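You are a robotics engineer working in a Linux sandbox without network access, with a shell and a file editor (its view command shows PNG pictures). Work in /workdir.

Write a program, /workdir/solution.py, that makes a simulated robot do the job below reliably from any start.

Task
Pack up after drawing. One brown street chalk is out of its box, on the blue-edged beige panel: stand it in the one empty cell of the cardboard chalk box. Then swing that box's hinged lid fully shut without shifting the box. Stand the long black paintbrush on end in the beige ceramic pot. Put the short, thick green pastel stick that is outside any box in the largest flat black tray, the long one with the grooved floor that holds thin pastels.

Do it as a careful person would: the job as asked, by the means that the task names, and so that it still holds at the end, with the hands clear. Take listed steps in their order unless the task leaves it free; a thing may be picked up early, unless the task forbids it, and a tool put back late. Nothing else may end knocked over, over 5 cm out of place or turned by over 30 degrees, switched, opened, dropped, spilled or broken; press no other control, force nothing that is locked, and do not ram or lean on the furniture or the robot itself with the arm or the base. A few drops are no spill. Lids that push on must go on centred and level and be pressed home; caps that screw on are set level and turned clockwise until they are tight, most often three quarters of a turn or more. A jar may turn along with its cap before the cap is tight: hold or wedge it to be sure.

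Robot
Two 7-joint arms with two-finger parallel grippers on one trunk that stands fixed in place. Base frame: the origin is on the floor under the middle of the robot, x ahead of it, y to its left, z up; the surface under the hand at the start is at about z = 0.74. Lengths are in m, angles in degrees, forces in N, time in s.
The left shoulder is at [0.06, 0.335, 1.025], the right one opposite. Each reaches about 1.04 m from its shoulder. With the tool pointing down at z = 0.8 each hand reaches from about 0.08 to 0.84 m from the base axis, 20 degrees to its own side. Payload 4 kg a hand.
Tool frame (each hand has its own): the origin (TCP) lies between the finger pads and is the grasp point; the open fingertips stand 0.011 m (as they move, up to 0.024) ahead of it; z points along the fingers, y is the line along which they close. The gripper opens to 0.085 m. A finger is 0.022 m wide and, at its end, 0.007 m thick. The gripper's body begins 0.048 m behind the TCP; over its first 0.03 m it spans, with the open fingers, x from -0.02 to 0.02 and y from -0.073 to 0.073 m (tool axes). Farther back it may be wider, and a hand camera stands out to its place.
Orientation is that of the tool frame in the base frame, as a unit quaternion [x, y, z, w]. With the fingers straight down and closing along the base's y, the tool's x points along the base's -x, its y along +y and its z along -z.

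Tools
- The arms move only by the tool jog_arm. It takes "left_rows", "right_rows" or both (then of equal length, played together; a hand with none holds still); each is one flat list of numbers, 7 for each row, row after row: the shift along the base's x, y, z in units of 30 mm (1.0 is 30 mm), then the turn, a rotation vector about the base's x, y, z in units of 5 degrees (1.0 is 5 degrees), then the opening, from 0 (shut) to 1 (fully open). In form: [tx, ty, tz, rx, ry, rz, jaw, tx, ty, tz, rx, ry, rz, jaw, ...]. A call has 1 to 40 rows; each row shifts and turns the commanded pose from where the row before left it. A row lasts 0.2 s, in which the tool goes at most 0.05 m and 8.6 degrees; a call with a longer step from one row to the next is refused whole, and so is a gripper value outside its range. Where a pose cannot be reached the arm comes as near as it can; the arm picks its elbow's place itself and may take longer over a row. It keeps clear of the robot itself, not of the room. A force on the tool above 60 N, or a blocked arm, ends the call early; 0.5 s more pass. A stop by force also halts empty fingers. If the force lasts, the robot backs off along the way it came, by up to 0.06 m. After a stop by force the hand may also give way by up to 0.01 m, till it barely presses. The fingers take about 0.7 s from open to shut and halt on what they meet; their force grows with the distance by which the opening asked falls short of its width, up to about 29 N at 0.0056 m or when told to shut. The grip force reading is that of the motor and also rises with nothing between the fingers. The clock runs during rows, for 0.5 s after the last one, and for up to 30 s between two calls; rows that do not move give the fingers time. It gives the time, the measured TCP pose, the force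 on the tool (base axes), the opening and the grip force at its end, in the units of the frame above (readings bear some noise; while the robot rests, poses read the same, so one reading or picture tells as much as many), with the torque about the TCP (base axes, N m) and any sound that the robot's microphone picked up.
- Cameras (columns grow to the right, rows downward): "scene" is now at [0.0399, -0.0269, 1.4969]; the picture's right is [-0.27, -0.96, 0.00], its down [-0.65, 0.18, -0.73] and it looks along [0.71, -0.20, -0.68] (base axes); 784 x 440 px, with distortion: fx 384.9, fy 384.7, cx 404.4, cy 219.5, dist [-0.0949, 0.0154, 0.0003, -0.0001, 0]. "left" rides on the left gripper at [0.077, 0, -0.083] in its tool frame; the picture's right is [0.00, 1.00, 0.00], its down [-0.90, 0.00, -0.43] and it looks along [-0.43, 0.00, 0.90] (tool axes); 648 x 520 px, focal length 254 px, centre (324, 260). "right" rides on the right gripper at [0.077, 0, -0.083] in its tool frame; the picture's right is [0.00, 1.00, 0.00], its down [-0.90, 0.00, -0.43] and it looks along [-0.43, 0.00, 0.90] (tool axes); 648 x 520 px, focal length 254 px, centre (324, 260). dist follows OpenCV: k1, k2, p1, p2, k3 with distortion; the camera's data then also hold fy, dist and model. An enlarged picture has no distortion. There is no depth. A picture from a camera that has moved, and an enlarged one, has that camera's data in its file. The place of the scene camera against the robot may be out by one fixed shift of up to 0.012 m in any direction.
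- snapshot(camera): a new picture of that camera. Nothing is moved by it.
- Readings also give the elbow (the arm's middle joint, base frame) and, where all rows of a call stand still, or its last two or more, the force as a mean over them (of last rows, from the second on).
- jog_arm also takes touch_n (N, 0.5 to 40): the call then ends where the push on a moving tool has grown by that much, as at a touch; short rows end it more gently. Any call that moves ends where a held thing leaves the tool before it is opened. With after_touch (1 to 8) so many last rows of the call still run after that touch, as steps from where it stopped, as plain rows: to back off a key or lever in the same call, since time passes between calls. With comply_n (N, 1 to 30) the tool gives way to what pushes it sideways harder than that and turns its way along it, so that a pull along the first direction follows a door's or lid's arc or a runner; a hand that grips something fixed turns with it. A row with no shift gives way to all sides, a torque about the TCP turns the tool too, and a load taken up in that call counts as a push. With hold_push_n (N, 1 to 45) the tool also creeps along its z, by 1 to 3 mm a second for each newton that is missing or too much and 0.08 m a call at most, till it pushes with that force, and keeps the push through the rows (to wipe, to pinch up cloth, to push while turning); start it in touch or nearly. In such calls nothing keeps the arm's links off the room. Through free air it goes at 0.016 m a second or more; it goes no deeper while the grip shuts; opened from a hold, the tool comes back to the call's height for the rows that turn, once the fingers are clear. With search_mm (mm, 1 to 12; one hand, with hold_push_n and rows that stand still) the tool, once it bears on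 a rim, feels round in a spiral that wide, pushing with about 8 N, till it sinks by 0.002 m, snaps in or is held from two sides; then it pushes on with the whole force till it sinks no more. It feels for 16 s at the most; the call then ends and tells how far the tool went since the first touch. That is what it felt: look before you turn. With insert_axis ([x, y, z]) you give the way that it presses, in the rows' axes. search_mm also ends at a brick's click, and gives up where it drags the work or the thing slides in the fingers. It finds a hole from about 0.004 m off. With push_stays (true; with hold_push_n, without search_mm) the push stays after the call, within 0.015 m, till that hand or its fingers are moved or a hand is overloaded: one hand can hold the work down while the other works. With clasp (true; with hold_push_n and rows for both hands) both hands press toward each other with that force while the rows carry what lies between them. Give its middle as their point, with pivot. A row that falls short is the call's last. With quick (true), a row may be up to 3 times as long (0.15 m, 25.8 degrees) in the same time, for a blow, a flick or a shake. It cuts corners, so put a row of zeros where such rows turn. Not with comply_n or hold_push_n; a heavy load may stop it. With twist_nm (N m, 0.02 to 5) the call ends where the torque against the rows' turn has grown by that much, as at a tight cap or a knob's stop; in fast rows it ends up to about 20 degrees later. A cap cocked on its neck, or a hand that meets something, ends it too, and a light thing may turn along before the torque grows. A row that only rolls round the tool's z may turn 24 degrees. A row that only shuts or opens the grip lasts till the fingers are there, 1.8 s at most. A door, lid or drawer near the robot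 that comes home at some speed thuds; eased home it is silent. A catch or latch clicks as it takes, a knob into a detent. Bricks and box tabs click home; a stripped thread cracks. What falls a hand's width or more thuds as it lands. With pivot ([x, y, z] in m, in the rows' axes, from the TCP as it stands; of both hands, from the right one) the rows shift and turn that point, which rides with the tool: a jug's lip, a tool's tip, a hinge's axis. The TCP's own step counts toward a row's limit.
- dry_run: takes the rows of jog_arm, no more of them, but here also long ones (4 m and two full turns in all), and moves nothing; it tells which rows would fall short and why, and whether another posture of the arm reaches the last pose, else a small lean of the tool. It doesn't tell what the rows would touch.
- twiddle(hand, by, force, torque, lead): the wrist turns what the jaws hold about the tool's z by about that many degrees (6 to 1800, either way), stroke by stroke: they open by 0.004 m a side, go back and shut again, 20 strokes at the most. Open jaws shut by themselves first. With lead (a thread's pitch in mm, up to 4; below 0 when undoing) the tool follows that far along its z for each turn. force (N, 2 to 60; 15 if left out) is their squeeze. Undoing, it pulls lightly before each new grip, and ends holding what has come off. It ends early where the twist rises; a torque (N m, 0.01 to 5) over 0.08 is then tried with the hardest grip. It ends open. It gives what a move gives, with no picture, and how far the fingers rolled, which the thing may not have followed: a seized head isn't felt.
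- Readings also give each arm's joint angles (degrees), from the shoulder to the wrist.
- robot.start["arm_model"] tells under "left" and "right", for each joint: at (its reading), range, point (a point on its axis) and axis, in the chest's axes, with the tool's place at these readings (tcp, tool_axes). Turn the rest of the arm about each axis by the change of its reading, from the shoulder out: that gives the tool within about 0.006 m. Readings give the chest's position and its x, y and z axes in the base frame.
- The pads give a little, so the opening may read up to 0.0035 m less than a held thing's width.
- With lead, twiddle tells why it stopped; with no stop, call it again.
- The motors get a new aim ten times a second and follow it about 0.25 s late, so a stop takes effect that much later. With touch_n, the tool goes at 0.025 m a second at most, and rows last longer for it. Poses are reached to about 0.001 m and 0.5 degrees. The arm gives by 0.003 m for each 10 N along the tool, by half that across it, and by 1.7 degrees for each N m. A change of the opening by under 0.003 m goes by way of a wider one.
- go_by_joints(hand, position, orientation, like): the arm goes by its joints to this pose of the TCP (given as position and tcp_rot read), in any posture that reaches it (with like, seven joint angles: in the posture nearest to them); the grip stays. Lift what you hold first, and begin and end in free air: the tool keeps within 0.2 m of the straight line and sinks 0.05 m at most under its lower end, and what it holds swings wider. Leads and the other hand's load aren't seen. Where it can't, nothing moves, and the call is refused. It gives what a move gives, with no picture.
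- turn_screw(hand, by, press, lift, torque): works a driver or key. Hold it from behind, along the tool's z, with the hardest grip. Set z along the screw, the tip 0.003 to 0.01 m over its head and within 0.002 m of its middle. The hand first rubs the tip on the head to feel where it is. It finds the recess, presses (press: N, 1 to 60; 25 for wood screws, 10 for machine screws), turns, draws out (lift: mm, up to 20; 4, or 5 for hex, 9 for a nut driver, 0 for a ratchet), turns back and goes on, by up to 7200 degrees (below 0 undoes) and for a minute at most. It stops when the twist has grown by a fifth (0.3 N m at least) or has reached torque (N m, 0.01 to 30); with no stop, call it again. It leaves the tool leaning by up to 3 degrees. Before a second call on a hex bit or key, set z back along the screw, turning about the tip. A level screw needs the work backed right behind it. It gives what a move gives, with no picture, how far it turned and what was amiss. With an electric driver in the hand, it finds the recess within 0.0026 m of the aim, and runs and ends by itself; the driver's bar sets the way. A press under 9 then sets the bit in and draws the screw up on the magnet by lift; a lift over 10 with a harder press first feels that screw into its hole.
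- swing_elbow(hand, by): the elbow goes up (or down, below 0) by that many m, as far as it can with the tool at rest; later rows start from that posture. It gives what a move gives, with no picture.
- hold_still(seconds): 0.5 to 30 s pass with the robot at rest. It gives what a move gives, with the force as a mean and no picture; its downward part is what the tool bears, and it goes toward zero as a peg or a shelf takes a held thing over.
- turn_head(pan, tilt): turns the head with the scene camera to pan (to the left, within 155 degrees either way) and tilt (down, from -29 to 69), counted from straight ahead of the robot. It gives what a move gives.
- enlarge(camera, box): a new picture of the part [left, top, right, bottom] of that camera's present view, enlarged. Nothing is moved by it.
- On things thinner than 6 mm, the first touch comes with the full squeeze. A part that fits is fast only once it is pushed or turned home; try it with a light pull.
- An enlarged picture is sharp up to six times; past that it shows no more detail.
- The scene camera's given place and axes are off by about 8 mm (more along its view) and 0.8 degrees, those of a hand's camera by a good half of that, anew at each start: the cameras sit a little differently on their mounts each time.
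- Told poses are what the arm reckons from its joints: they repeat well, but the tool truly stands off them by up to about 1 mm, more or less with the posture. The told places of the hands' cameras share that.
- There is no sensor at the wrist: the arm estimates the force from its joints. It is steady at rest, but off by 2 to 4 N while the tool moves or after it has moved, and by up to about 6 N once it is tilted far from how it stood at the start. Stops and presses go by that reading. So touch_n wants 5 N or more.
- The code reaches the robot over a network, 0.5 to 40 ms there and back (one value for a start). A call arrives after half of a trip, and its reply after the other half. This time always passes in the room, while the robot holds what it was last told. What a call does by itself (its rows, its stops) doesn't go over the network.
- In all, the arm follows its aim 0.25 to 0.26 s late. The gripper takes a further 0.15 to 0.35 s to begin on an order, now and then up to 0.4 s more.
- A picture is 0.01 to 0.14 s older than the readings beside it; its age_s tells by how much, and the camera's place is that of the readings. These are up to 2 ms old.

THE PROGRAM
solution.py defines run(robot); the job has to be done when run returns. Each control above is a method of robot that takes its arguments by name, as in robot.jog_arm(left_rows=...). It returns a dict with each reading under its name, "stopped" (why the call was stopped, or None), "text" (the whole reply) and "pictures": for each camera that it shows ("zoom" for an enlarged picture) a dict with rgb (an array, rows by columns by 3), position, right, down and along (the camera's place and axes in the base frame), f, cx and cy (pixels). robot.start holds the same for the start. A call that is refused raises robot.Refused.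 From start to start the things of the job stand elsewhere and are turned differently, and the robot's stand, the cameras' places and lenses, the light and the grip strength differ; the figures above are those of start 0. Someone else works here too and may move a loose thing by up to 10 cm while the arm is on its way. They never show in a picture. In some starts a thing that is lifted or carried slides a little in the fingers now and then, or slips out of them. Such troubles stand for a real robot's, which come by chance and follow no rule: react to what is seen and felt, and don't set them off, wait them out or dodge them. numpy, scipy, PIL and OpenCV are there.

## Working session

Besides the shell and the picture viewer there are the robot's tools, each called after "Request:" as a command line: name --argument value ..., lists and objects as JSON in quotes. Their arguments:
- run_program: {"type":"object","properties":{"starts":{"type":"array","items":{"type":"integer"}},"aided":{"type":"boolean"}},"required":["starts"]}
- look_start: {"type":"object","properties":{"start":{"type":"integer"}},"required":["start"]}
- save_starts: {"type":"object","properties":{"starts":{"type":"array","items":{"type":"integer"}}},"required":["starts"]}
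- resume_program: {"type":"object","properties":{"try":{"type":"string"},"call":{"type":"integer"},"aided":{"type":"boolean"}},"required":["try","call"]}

Start 0 reads:
t: 0.0
left_position: [0.4172, 0.1929, 1.1642]
left_tcp_rot: [0.001, 1.0, 0.0, 0.001]
left_ft_force: [0.0, 0.0, 0.0]
left_ft_torque: [0.0, 0.0, 0.0]
left_width: 0.0851
left_grip_force: 0.0
left_joint angles: [-4.6, 11.9, -33.5, 73.4, 6.7, 96.4, 152.5]
left_elbow: [0.143, 0.3431, 1.4371]
right_position: [0.3973, -0.2318, 1.1235]
right_tcp_rot: [0.0, 1.0, 0.0, 0.0]
right_ft_force: [0.0, 0.0, 0.0]
right_ft_torque: [0.0, 0.0, 0.0]
right_width: 0.0851
right_grip_force: 0.1
right_joint angles: [-42.9, 21.3, -84.1, 85.4, 21.2, 92.1, 140.0]
right_elbow: [0.1601, -0.4379, 1.4188]
chest position: [0.0001, -0.0, 1.0248]
chest axes: [[1.0, 0.0, 0.0], [0.0, 1.0, 0.0], [0.0, 0.0, 1.0]]
head pan, tilt: [-15.7, 42.7]
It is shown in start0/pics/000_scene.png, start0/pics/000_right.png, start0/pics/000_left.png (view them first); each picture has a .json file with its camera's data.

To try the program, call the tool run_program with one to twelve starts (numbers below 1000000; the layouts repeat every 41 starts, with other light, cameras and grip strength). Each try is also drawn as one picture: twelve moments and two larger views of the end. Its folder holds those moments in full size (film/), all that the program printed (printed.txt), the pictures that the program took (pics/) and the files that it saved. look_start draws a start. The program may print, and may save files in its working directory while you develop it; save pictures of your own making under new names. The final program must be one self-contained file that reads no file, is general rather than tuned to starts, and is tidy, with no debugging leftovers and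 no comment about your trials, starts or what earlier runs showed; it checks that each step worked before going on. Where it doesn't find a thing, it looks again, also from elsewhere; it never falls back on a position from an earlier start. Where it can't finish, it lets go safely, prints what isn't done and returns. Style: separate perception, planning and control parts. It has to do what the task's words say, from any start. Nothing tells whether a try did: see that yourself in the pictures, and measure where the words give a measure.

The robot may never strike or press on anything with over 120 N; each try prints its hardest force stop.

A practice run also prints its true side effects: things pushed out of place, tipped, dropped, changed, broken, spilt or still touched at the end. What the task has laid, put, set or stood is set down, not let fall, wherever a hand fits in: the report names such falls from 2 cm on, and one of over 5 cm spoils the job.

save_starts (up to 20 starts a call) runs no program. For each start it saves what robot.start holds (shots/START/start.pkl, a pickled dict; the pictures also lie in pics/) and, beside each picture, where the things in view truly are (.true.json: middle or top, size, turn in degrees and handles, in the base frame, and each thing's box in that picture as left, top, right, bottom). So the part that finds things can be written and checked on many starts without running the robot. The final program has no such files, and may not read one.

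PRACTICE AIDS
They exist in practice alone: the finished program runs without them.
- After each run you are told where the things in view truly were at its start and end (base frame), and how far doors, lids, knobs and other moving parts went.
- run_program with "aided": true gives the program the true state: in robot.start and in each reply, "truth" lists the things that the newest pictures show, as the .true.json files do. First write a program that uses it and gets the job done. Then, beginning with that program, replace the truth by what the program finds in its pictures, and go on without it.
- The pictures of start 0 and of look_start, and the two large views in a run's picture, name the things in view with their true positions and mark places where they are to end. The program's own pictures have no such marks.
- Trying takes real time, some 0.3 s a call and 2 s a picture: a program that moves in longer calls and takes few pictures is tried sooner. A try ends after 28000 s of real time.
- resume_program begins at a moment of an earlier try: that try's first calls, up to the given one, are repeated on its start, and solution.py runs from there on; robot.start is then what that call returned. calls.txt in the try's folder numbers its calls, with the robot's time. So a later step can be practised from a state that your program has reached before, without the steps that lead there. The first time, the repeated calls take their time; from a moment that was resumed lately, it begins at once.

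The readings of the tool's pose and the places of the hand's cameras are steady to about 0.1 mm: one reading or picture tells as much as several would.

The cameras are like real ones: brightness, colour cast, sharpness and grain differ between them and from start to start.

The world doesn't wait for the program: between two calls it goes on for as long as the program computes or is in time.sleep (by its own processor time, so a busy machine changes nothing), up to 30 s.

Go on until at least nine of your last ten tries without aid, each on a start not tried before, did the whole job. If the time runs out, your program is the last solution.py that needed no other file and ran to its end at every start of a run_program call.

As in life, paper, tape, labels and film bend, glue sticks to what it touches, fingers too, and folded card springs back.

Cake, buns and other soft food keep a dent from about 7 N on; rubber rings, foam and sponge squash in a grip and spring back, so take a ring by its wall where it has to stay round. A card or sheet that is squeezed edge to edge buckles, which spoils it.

```bash
cd /workdir; ls -laR . | head -50; cat start0/pics/*.json; nproc; free -g; python3 -c "import cv2, scipy, numpy; print(cv2.__version__, scipy.__version__, numpy.__version__)"; python3 --version; pip list 2>/dev/null
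```

```text
.:
total 16
drwxr-xr-x  4 agent agent 4096 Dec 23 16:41 .
drwxr-xr-x 22 root  root  4096 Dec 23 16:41 ..
drwxr-xr-x  2 agent agent 4096 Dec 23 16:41 pics
drwxr-xr-x  3 agent agent 4096 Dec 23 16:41 start0

./pics:
total 8
drwxr-xr-x 2 agent agent 4096 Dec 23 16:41 .
drwxr-xr-x 4 agent agent 4096 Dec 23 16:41 ..

./start0:
total 12
drwxr-xr-x 3 agent agent 4096 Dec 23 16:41 .
drwxr-xr-x 4 agent agent 4096 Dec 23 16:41 ..
drwxr-xr-x 2 agent agent 4096 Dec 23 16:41 pics

./start0/pics:
total 1620
drwxr-xr-x 2 agent agent   4096 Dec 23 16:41 .
drwxr-xr-x 3 agent agent   4096 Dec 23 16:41 ..
-rw-r--r-- 1 agent agent    189 Jan  1  1970 000_left.json
-rw-r--r-- 1 agent agent 562785 Jan  1  1970 000_left.png
-rw-r--r-- 1 agent agent    193 Jan  1  1970 000_right.json
-rw-r--r-- 1 agent agent 487243 Jan  1  1970 000_right.png
-rw-r--r-- 1 agent agent    277 Jan  1  1970 000_scene.json
-rw-r--r-- 1 agent agent 583515 Jan  1  1970 000_scene.png
{"position": [0.3399, 0.1929, 1.2467], "right": [-0.0, 1.0, -0.001], "down": [0.9028, 0.0004, 0.43], "along": [0.43, -0.0008, -0.9028], "f": 254.1, "cx": 324.0, "cy": 260.0, "age_s": 0.033}{"position": [0.3219, -0.231, 1.2061], "right": [-0.0006, 1.0, -0.0], "down": [0.9033, 0.0005, 0.4291], "along": [0.4291, 0.0002, -0.9033], "f": 254.1, "cx": 324.0, "cy": 260.0, "age_s": 0.046}{"position": [0.0399, -0.0269, 1.4969], "right": [-0.2699, -0.9629, 0.0], "down": [-0.6529, 0.183, -0.735], "along": [0.7077, -0.1983, -0.6781], "f": 384.9, "cx": 404.4, "cy": 219.5, "fy": 384.7, "dist": [-0.0949, 0.0154, 0.0003, -0.0001, 0], "model": "radial", "age_s": 0.023}2
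               total        used        free      shared  buff/cache   available
Mem:               3           0           3           0           0           3
Swap:              0           0           0
4.12.0 1.16.1 2.3.5
Python 3.13.15
```

View /workdir/start0/pics/000_scene.png

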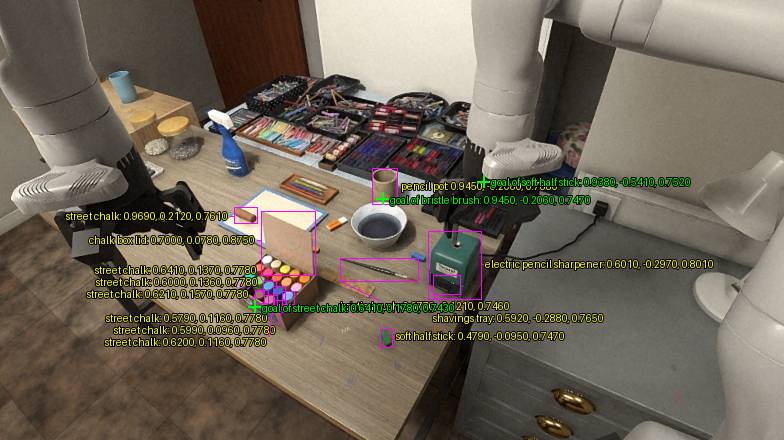

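View /workdir/start0/pics/000_right.png

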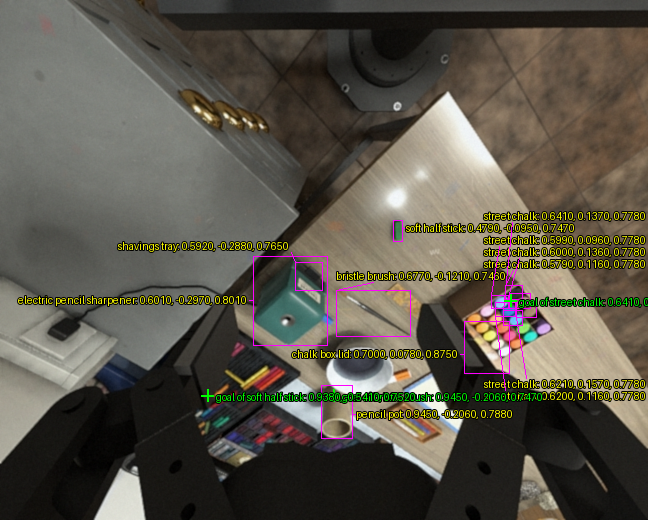

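View /workdir/start0/pics/000_left.png

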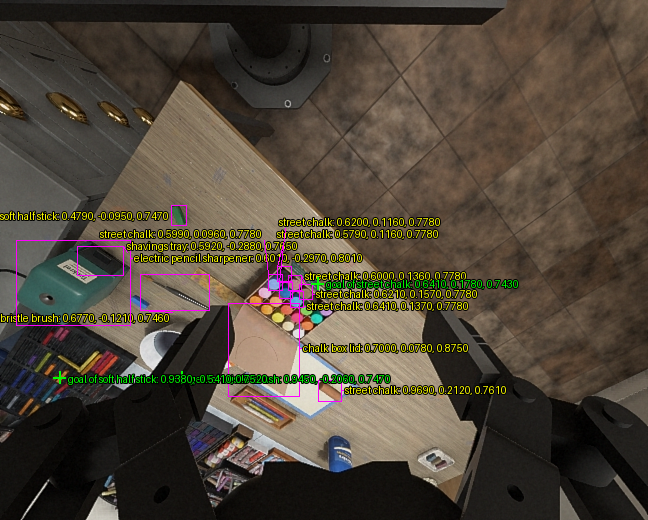

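Request:
save_starts --starts '[0,1,2,3,4,5,6,7,8,9,10,11,12,13,14,15,16,17,18,19]'

```text
shots/0: start.pkl, pics/000_scene.true.json, pics/000_right.true.json, pics/000_left.true.json
shots/1: start.pkl, pics/000_scene.true.json, pics/000_right.true.json, pics/000_left.true.json
shots/2: start.pkl, pics/000_scene.true.json, pics/000_right.true.json, pics/000_left.true.json
shots/3: start.pkl, pics/000_scene.true.json, pics/000_right.true.json, pics/000_left.true.json
shots/4: start.pkl, pics/000_scene.true.json, pics/000_right.true.json, pics/000_left.true.json
shots/5: start.pkl, pics/000_scene.true.json, pics/000_right.true.json, pics/000_left.true.json
shots/6: start.pkl, pics/000_scene.true.json, pics/000_right.true.json, pics/000_left.true.json
shots/7: start.pkl, pics/000_scene.true.json, pics/000_right.true.json, pics/000_left.true.json
shots/8: start.pkl, pics/000_scene.true.json, pics/000_right.true.json, pics/000_left.true.json
shots/9: start.pkl, pics/000_scene.true.json, pics/000_right.true.json, pics/000_left.true.json
shots/10: start.pkl, pics/000_scene.true.json, pics/000_right.true.json, pics/000_left.true.json
shots/11: start.pkl, pics/000_scene.true.json, pics/000_right.true.json, pics/000_left.true.json
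shots/12: start.pkl, pics/000_scene.true.json, pics/000_right.true.json, pics/000_left.true.json
shots/13: start.pkl, pics/000_scene.true.json, pics/000_right.true.json, pics/000_left.true.json
shots/14: start.pkl, pics/000_scene.true.json, pics/000_right.true.json, pics/000_left.true.json
shots/15: start.pkl, pics/000_scene.true.json, pics/000_right.true.json, pics/000_left.true.json
shots/16: start.pkl, pics/000_scene.true.json, pics/000_right.true.json, pics/000_left.true.json
shots/17: start.pkl, pics/000_scene.true.json, pics/000_right.true.json, pics/000_left.true.json
shots/18: start.pkl, pics/000_scene.true.json, pics/000_right.true.json, pics/000_left.true.json
shots/19: start.pkl, pics/000_scene.true.json, pics/000_right.true.json, pics/000_left.true.json
```

```bash
cd /workdir; ls shots/0/pics; cat shots/0/pics/*.true.json; python3 -c "
import pickle
s=pickle.load(open('shots/0/start.pkl','rb'))
for k,v in s.items():
    if k=='pictures':
        for c,p in v.items(): print(c,{a:(b.shape if a=='rgb' else b) for a,b in p.items()})
    else: print(k,repr(v))
"
```

```text
000_left.json
000_left.png
000_left.true.json
000_right.json
000_right.png
000_right.true.json
000_scene.json
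000_scene.png
000_scene.true.json
{"time_s": 0.0, "things": [{"name": "street chalk", "centre": [0.969, 0.212, 0.761], "size": [0.071, 0.025, 0.025], "yaw": -135.0, "tilt": 0, "foot_top_z": [0.749, 0.774], "box": [318, 380, 341, 401]}, {"name": "empty cell of the chalk box", "top": [0.641, 0.178, 0.743], "size": [0.028, 0.027], "yaw": -135.0}, {"name": "chalk box lid", "centre": [0.7, 0.078, 0.875], "handles": [[0.707, 0.071, 0.928]], "moves": "turns", "axis": [0.71, 0.71, 0.0], "pivot": [0.691, 0.086, 0.816], "now": 101.0, "shut_open": [0.0, 112.0], "box": [228, 303, 299, 396]}, {"name": "bristle brush", "centre": [0.677, -0.121, 0.746], "size": [0.22, 0.012, 0.012], "yaw": -127.0, "tilt": 0, "foot_top_z": [0.74, 0.752], "box": [140, 274, 209, 310]}, {"name": "pencil pot", "centre": [0.945, -0.206, 0.788], "size": [0.074, 0.072, 0.095], "yaw": 56.0, "tilt": 0, "foot_top_z": [0.74, 0.835]}, {"name": "soft half stick", "centre": [0.479, -0.095, 0.747], "size": [0.038, 0.014, 0.014], "yaw": -171.0, "tilt": 0, "foot_top_z": [0.74, 0.754], "box": [171, 205, 186, 225]}, {"name": "slotted pastel tray", "top": [0.938, -0.541, 0.752], "size": [0.23, 0.444], "yaw": -135.0}, {"name": "electric pencil sharpener", "centre": [0.601, -0.297, 0.801], "size": [0.092, 0.1, 0.122], "yaw": -135.0, "tilt": 0, "foot_top_z": [0.74, 0.862], "box": [16, 240, 130, 325]}, {"name": "shavings tray", "centre": [0.592, -0.288, 0.765], "size": [0.07, 0.106, 0.038], "yaw": -135.0, "tilt": 0, "foot_top_z": [0.746, 0.784], "box": [77, 246, 123, 275]}, {"name": "street chalk", "centre": [0.579, 0.116, 0.778], "size": [0.07, 0.025, 0.025], "yaw": -149.0, "tilt": 90, "foot_top_z": [0.743, 0.813], "box": [277, 266, 291, 281]}, {"name": "street chalk", "centre": [0.6, 0.136, 0.778], "size": [0.07, 0.025, 0.025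], "yaw": -149.0, "tilt": 90, "foot_top_z": [0.743, 0.813], "box": [288, 275, 301, 290]}, {"name": "street chalk", "centre": [0.599, 0.096, 0.778], "size": [0.071, 0.025, 0.025], "yaw": -149.0, "tilt": 90, "foot_top_z": [0.743, 0.814], "box": [268, 274, 282, 290]}, {"name": "street chalk", "centre": [0.621, 0.157, 0.778], "size": [0.07, 0.025, 0.025], "yaw": -149.0, "tilt": 90, "foot_top_z": [0.743, 0.813], "box": [299, 284, 312, 299]}, {"name": "street chalk", "centre": [0.62, 0.116, 0.778], "size": [0.07, 0.025, 0.025], "yaw": -149.0, "tilt": 90, "foot_top_z": [0.743, 0.813], "box": [279, 282, 292, 298]}, {"name": "street chalk", "centre": [0.641, 0.137, 0.778], "size": [0.07, 0.025, 0.025], "yaw": -149.0, "tilt": 90, "foot_top_z": [0.743, 0.813], "box": [290, 291, 303, 307]}]}{"time_s": 0.0, "things": [{"name": "street chalk", "centre": [0.969, 0.212, 0.761], "size": [0.071, 0.025, 0.025], "yaw": -135.0, "tilt": 0, "foot_top_z": [0.749, 0.774]}, {"name": "empty cell of the chalk box", "top": [0.641, 0.178, 0.743], "size": [0.028, 0.027], "yaw": -135.0}, {"name": "chalk box lid", "centre": [0.7, 0.078, 0.875], "handles": [[0.707, 0.071, 0.928]], "moves": "turns", "axis": [0.71, 0.71, 0.0], "pivot": [0.691, 0.086, 0.816], "now": 101.0, "shut_open": [0.0, 112.0], "box": [464, 321, 509, 373]}, {"name": "bristle brush", "centre": [0.677, -0.121, 0.746], "size": [0.22, 0.012, 0.012], "yaw": -127.0, "tilt": 0, "foot_top_z": [0.74, 0.752], "box": [336, 290, 410, 336]}, {"name": "pencil pot", "centre": [0.945, -0.206, 0.788], "size": [0.074, 0.072, 0.095], "yaw": 56.0, "tilt": 0, "foot_top_z": [0.74, 0.835], "box": [321, 385, 352, 438]}, {"name": "soft half stick", "centre": [0.479, -0.095, 0.747], "size": [0.038, 0.014, 0.014], "yaw": -171.0, "tilt": 0, "foot_top_z": [0.74, 0.754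], "box": [393, 220, 402, 241]}, {"name": "slotted pastel tray", "top": [0.938, -0.541, 0.752], "size": [0.23, 0.444], "yaw": -135.0}, {"name": "electric pencil sharpener", "centre": [0.601, -0.297, 0.801], "size": [0.092, 0.1, 0.122], "yaw": -135.0, "tilt": 0, "foot_top_z": [0.74, 0.862], "box": [253, 256, 327, 345]}, {"name": "shavings tray", "centre": [0.592, -0.288, 0.765], "size": [0.07, 0.106, 0.038], "yaw": -135.0, "tilt": 0, "foot_top_z": [0.746, 0.784], "box": [295, 262, 322, 290]}, {"name": "street chalk", "centre": [0.579, 0.116, 0.778], "size": [0.07, 0.025, 0.025], "yaw": -149.0, "tilt": 90, "foot_top_z": [0.743, 0.813], "box": [505, 285, 522, 299]}, {"name": "street chalk", "centre": [0.6, 0.136, 0.778], "size": [0.07, 0.025, 0.025], "yaw": -149.0, "tilt": 90, "foot_top_z": [0.743, 0.813], "box": [509, 293, 530, 308]}, {"name": "street chalk", "centre": [0.599, 0.096, 0.778], "size": [0.071, 0.025, 0.025], "yaw": -149.0, "tilt": 90, "foot_top_z": [0.743, 0.814], "box": [491, 295, 508, 308]}, {"name": "street chalk", "centre": [0.621, 0.157, 0.778], "size": [0.07, 0.025, 0.025], "yaw": -149.0, "tilt": 90, "foot_top_z": [0.743, 0.813], "box": [516, 302, 536, 317]}, {"name": "street chalk", "centre": [0.62, 0.116, 0.778], "size": [0.07, 0.025, 0.025], "yaw": -149.0, "tilt": 90, "foot_top_z": [0.743, 0.813], "box": [495, 302, 515, 316]}, {"name": "street chalk", "centre": [0.641, 0.137, 0.778], "size": [0.07, 0.025, 0.025], "yaw": -149.0, "tilt": 90, "foot_top_z": [0.743, 0.813], "box": [503, 310, 522, 325]}]}{"time_s": 0.0, "things": [{"name": "street chalk", "centre": [0.969, 0.212, 0.761], "size": [0.071, 0.025, 0.025], "yaw": -135.0, "tilt": 0, "foot_top_z": [0.749, 0.774], "box": [234, 207, 257, 223]}, {"name": "empty cell of the chalk box", "top": [0.641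, 0.178, 0.743], "size": [0.028, 0.027], "yaw": -135.0}, {"name": "chalk box lid", "centre": [0.7, 0.078, 0.875], "handles": [[0.707, 0.071, 0.928]], "moves": "turns", "axis": [0.71, 0.71, 0.0], "pivot": [0.691, 0.086, 0.816], "now": 101.0, "shut_open": [0.0, 112.0], "box": [261, 211, 315, 275]}, {"name": "bristle brush", "centre": [0.677, -0.121, 0.746], "size": [0.22, 0.012, 0.012], "yaw": -127.0, "tilt": 0, "foot_top_z": [0.74, 0.752], "box": [340, 258, 418, 281]}, {"name": "pencil pot", "centre": [0.945, -0.206, 0.788], "size": [0.074, 0.072, 0.095], "yaw": 56.0, "tilt": 0, "foot_top_z": [0.74, 0.835], "box": [372, 168, 397, 204]}, {"name": "soft half stick", "centre": [0.479, -0.095, 0.747], "size": [0.038, 0.014, 0.014], "yaw": -171.0, "tilt": 0, "foot_top_z": [0.74, 0.754], "box": [380, 329, 392, 347]}, {"name": "slotted pastel tray", "top": [0.938, -0.541, 0.752], "size": [0.23, 0.444], "yaw": -135.0}, {"name": "electric pencil sharpener", "centre": [0.601, -0.297, 0.801], "size": [0.092, 0.1, 0.122], "yaw": -135.0, "tilt": 0, "foot_top_z": [0.74, 0.862], "box": [428, 231, 481, 299]}, {"name": "shavings tray", "centre": [0.592, -0.288, 0.765], "size": [0.07, 0.106, 0.038], "yaw": -135.0, "tilt": 0, "foot_top_z": [0.746, 0.784], "box": [433, 275, 460, 294]}, {"name": "street chalk", "centre": [0.579, 0.116, 0.778], "size": [0.07, 0.025, 0.025], "yaw": -149.0, "tilt": 90, "foot_top_z": [0.743, 0.813], "box": [274, 300, 286, 312]}, {"name": "street chalk", "centre": [0.6, 0.136, 0.778], "size": [0.07, 0.025, 0.025], "yaw": -149.0, "tilt": 90, "foot_top_z": [0.743, 0.813], "box": [264, 295, 277, 308]}, {"name": "street chalk", "centre": [0.599, 0.096, 0.778], "size": [0.071, 0.025, 0.025], "yaw": -149.0, "tilt": 90, "foot_top_z": [0.743, 0.814], "box": [282, 291, 294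, 304]}, {"name": "street chalk", "centre": [0.621, 0.157, 0.778], "size": [0.07, 0.025, 0.025], "yaw": -149.0, "tilt": 90, "foot_top_z": [0.743, 0.813], "box": [255, 290, 268, 303]}, {"name": "street chalk", "centre": [0.62, 0.116, 0.778], "size": [0.07, 0.025, 0.025], "yaw": -149.0, "tilt": 90, "foot_top_z": [0.743, 0.813], "box": [273, 286, 285, 300]}, {"name": "street chalk", "centre": [0.641, 0.137, 0.778], "size": [0.07, 0.025, 0.025], "yaw": -149.0, "tilt": 90, "foot_top_z": [0.743, 0.813], "box": [263, 281, 276, 295]}]}stopped None
text 't: 0.0\nleft_position: [0.4172, 0.1929, 1.1642]\nleft_tcp_rot: [0.001, 1.0, 0.0, 0.001]\nleft_ft_force: [0.0, 0.0, 0.0]\nleft_ft_torque: [0.0, 0.0, 0.0]\nleft_width: 0.0851\nleft_grip_force: 0.0\nleft_joint angles: [-4.6, 11.9, -33.5, 73.4, 6.7, 96.4, 152.5]\nleft_elbow: [0.143, 0.3431, 1.4371]\nright_position: [0.3973, -0.2318, 1.1235]\nright_tcp_rot: [0.0, 1.0, 0.0, 0.0]\nright_ft_force: [0.0, 0.0, 0.0]\nright_ft_torque: [0.0, 0.0, 0.0]\nright_width: 0.0851\nright_grip_force: 0.1\nright_joint angles: [-42.9, 21.3, -84.1, 85.4, 21.2, 92.1, 140.0]\nright_elbow: [0.1601, -0.4379, 1.4188]\nchest position: [0.0001, -0.0, 1.0248]\nchest axes: [[1.0, 0.0, 0.0], [0.0, 1.0, 0.0], [0.0, 0.0, 1.0]]\nhead pan, tilt: [-15.7, 42.7]'
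t 0.0
left_position [0.4172, 0.1929, 1.1642]
left_tcp_rot [0.001, 1.0, 0.0, 0.001]
left_ft_force [0.0, 0.0, 0.0]
left_ft_torque [0.0, 0.0, 0.0]
left_width 0.0851
left_grip_force 0.0
left_joint angles [-4.6, 11.9, -33.5, 73.4, 6.7, 96.4, 152.5]
left_elbow [0.143, 0.3431, 1.4371]
right_position [0.3973, -0.2318, 1.1235]
right_tcp_rot [0.0, 1.0, 0.0, 0.0]
right_ft_force [0.0, 0.0, 0.0]
right_ft_torque [0.0, 0.0, 0.0]
right_width 0.0851
right_grip_force 0.1
right_joint angles [-42.9, 21.3, -84.1, 85.4, 21.2, 92.1, 140.0]
right_elbow [0.1601, -0.4379, 1.4188]
chest position [0.0001, -0.0, 1.0248]
chest axes [[1.0, 0.0, 0.0], [0.0, 1.0, 0.0], [0.0, 0.0, 1.0]]
head pan, tilt [-15.7, 42.7]
scene {'position': array([ 0.0399, -0.0269,  1.4969]), 'right': array([-0.2699, -0.9629,  0.    ]), 'down': array([-0.6529,  0.183 , -0.735 ]), 'along': array([ 0.7077, -0.1983, -0.6781]), 'f': 384.9, 'cx': 404.4, 'cy': 219.5, 'fy': 384.7, 'dist': array([-0.0949,  0.0154,  0.0003, -0.0001,  0.    ]), 'model': 'radial', 'age_s': 0.023, 'rgb': (440, 784, 3)}
right {'position': array([ 0.3219, -0.231 ,  1.2061]), 'right': array([-6.e-04,  1.e+00, -0.e+00]), 'down': array([9.033e-01, 5.000e-04, 4.291e-01]), 'along': array([ 4.291e-01,  2.000e-04, -9.033e-01]), 'f': 254.1, 'cx': 324.0, 'cy': 260.0, 'age_s': 0.046, 'rgb': (520, 648, 3)}
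left {'position': array([0.3399, 0.1929, 1.2467]), 'right': array([-0.   ,  1.   , -0.001]), 'down': array([9.028e-01, 4.000e-04, 4.300e-01]), 'along': array([ 4.300e-01, -8.000e-04, -9.028e-01]), 'f': 254.1, 'cx': 324.0, 'cy': 260.0, 'age_s': 0.033, 'rgb': (520, 648, 3)}
arm_model {'left': {'at': [-4.65, 11.94, -33.53, 73.44, 6.65, 96.44, 152.5], 'range': [[-175.0, 175.0], [-126.0, 126.0], [-175.0, 175.0], [2.0, 145.0], [-175.0, 175.0], [-117.0, 117.0], [-175.0, 175.0]], 'point': [[0.06, 0.33, -0.1284], [0.0596, 0.3354, 0.0], [0.1024, 0.3452, 0.2058], [0.1428, 0.3432, 0.4124], [0.3234, 0.2418, 0.4368], [0.4166, 0.193, 0.4488], [0.4168, 0.1928, 0.2813]], 'axis': [[0.0, 0.0, -1.0], [-0.081, 0.9967, 0.0], [0.2062, 0.0168, 0.9784], [0.4711, 0.8746, -0.1143], [0.8808, -0.4597, 0.1135], [0.4626, 0.8866, 0.0008], [0.0017, 0.0, -1.0]], 'slides': [False, False, False, False, False, False, False], 'tcp': [0.4171, 0.1928, 0.1393], 'tool_axes': [[-1.0, 0.001, -0.0017], [0.001, 1.0, 0.0], [0.0017, 0.0, -1.0]]}, 'right': {'at': [-42.94, 21.34, -84.13, 85.42, 21.23, 92.07, 140.05], 'range': [[-175.0, 175.0], [-126.0, 126.0], [-175.0, 175.0], [2.0, 145.0], [-175.0, 175.0], [-117.0, 117.0], [-175.0, 175.0]], 'point': [[0.06, -0.33, -0.1284], [0.0563, -0.3339, 0.0], [0.108, -0.3907, 0.196], [0.1602, -0.4384, 0.3942], [0.316, -0.3002, 0.4043], [0.3971, -0.2321, 0.4083], [0.3971, -0.2318, 0.2408]], 'axis': [[0.0, 0.0, 1.0], [0.6812, 0.7321, 0.0], [-0.2664, 0.2479, -0.9315], [-0.6087, 0.706, 0.362], [-0.7662, -0.6415, -0.0374], [-0.6419, 0.7668, 0.0], [-0.0009, -0.0008, 1.0]], 'slides': [False, False, False, False, False, False, False], 'tcp': [0.3972, -0.2317, 0.0988], 'tool_axes': [[-1.0, 0.0003, -0.0009], [0.0003, 1.0, 0.0008], [0.0009, 0.0008, -1.0]]}}
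```

Request:
save_starts --starts '[20,21,22,23,24,25,26,27,28,29]'

```text
shots/20: start.pkl, pics/000_scene.true.json, pics/000_right.true.json, pics/000_left.true.json
shots/21: start.pkl, pics/000_scene.true.json, pics/000_right.true.json, pics/000_left.true.json
shots/22: start.pkl, pics/000_scene.true.json, pics/000_right.true.json, pics/000_left.true.json
shots/23: start.pkl, pics/000_scene.true.json, pics/000_right.true.json, pics/000_left.true.json
shots/24: start.pkl, pics/000_scene.true.json, pics/000_right.true.json, pics/000_left.true.json
shots/25: start.pkl, pics/000_scene.true.json, pics/000_right.true.json, pics/000_left.true.json
shots/26: start.pkl, pics/000_scene.true.json, pics/000_right.true.json, pics/000_left.true.json
shots/27: start.pkl, pics/000_scene.true.json, pics/000_right.true.json, pics/000_left.true.json
shots/28: start.pkl, pics/000_scene.true.json, pics/000_right.true.json, pics/000_left.true.json
shots/29: start.pkl, pics/000_scene.true.json, pics/000_right.true.json, pics/000_left.true.json
```

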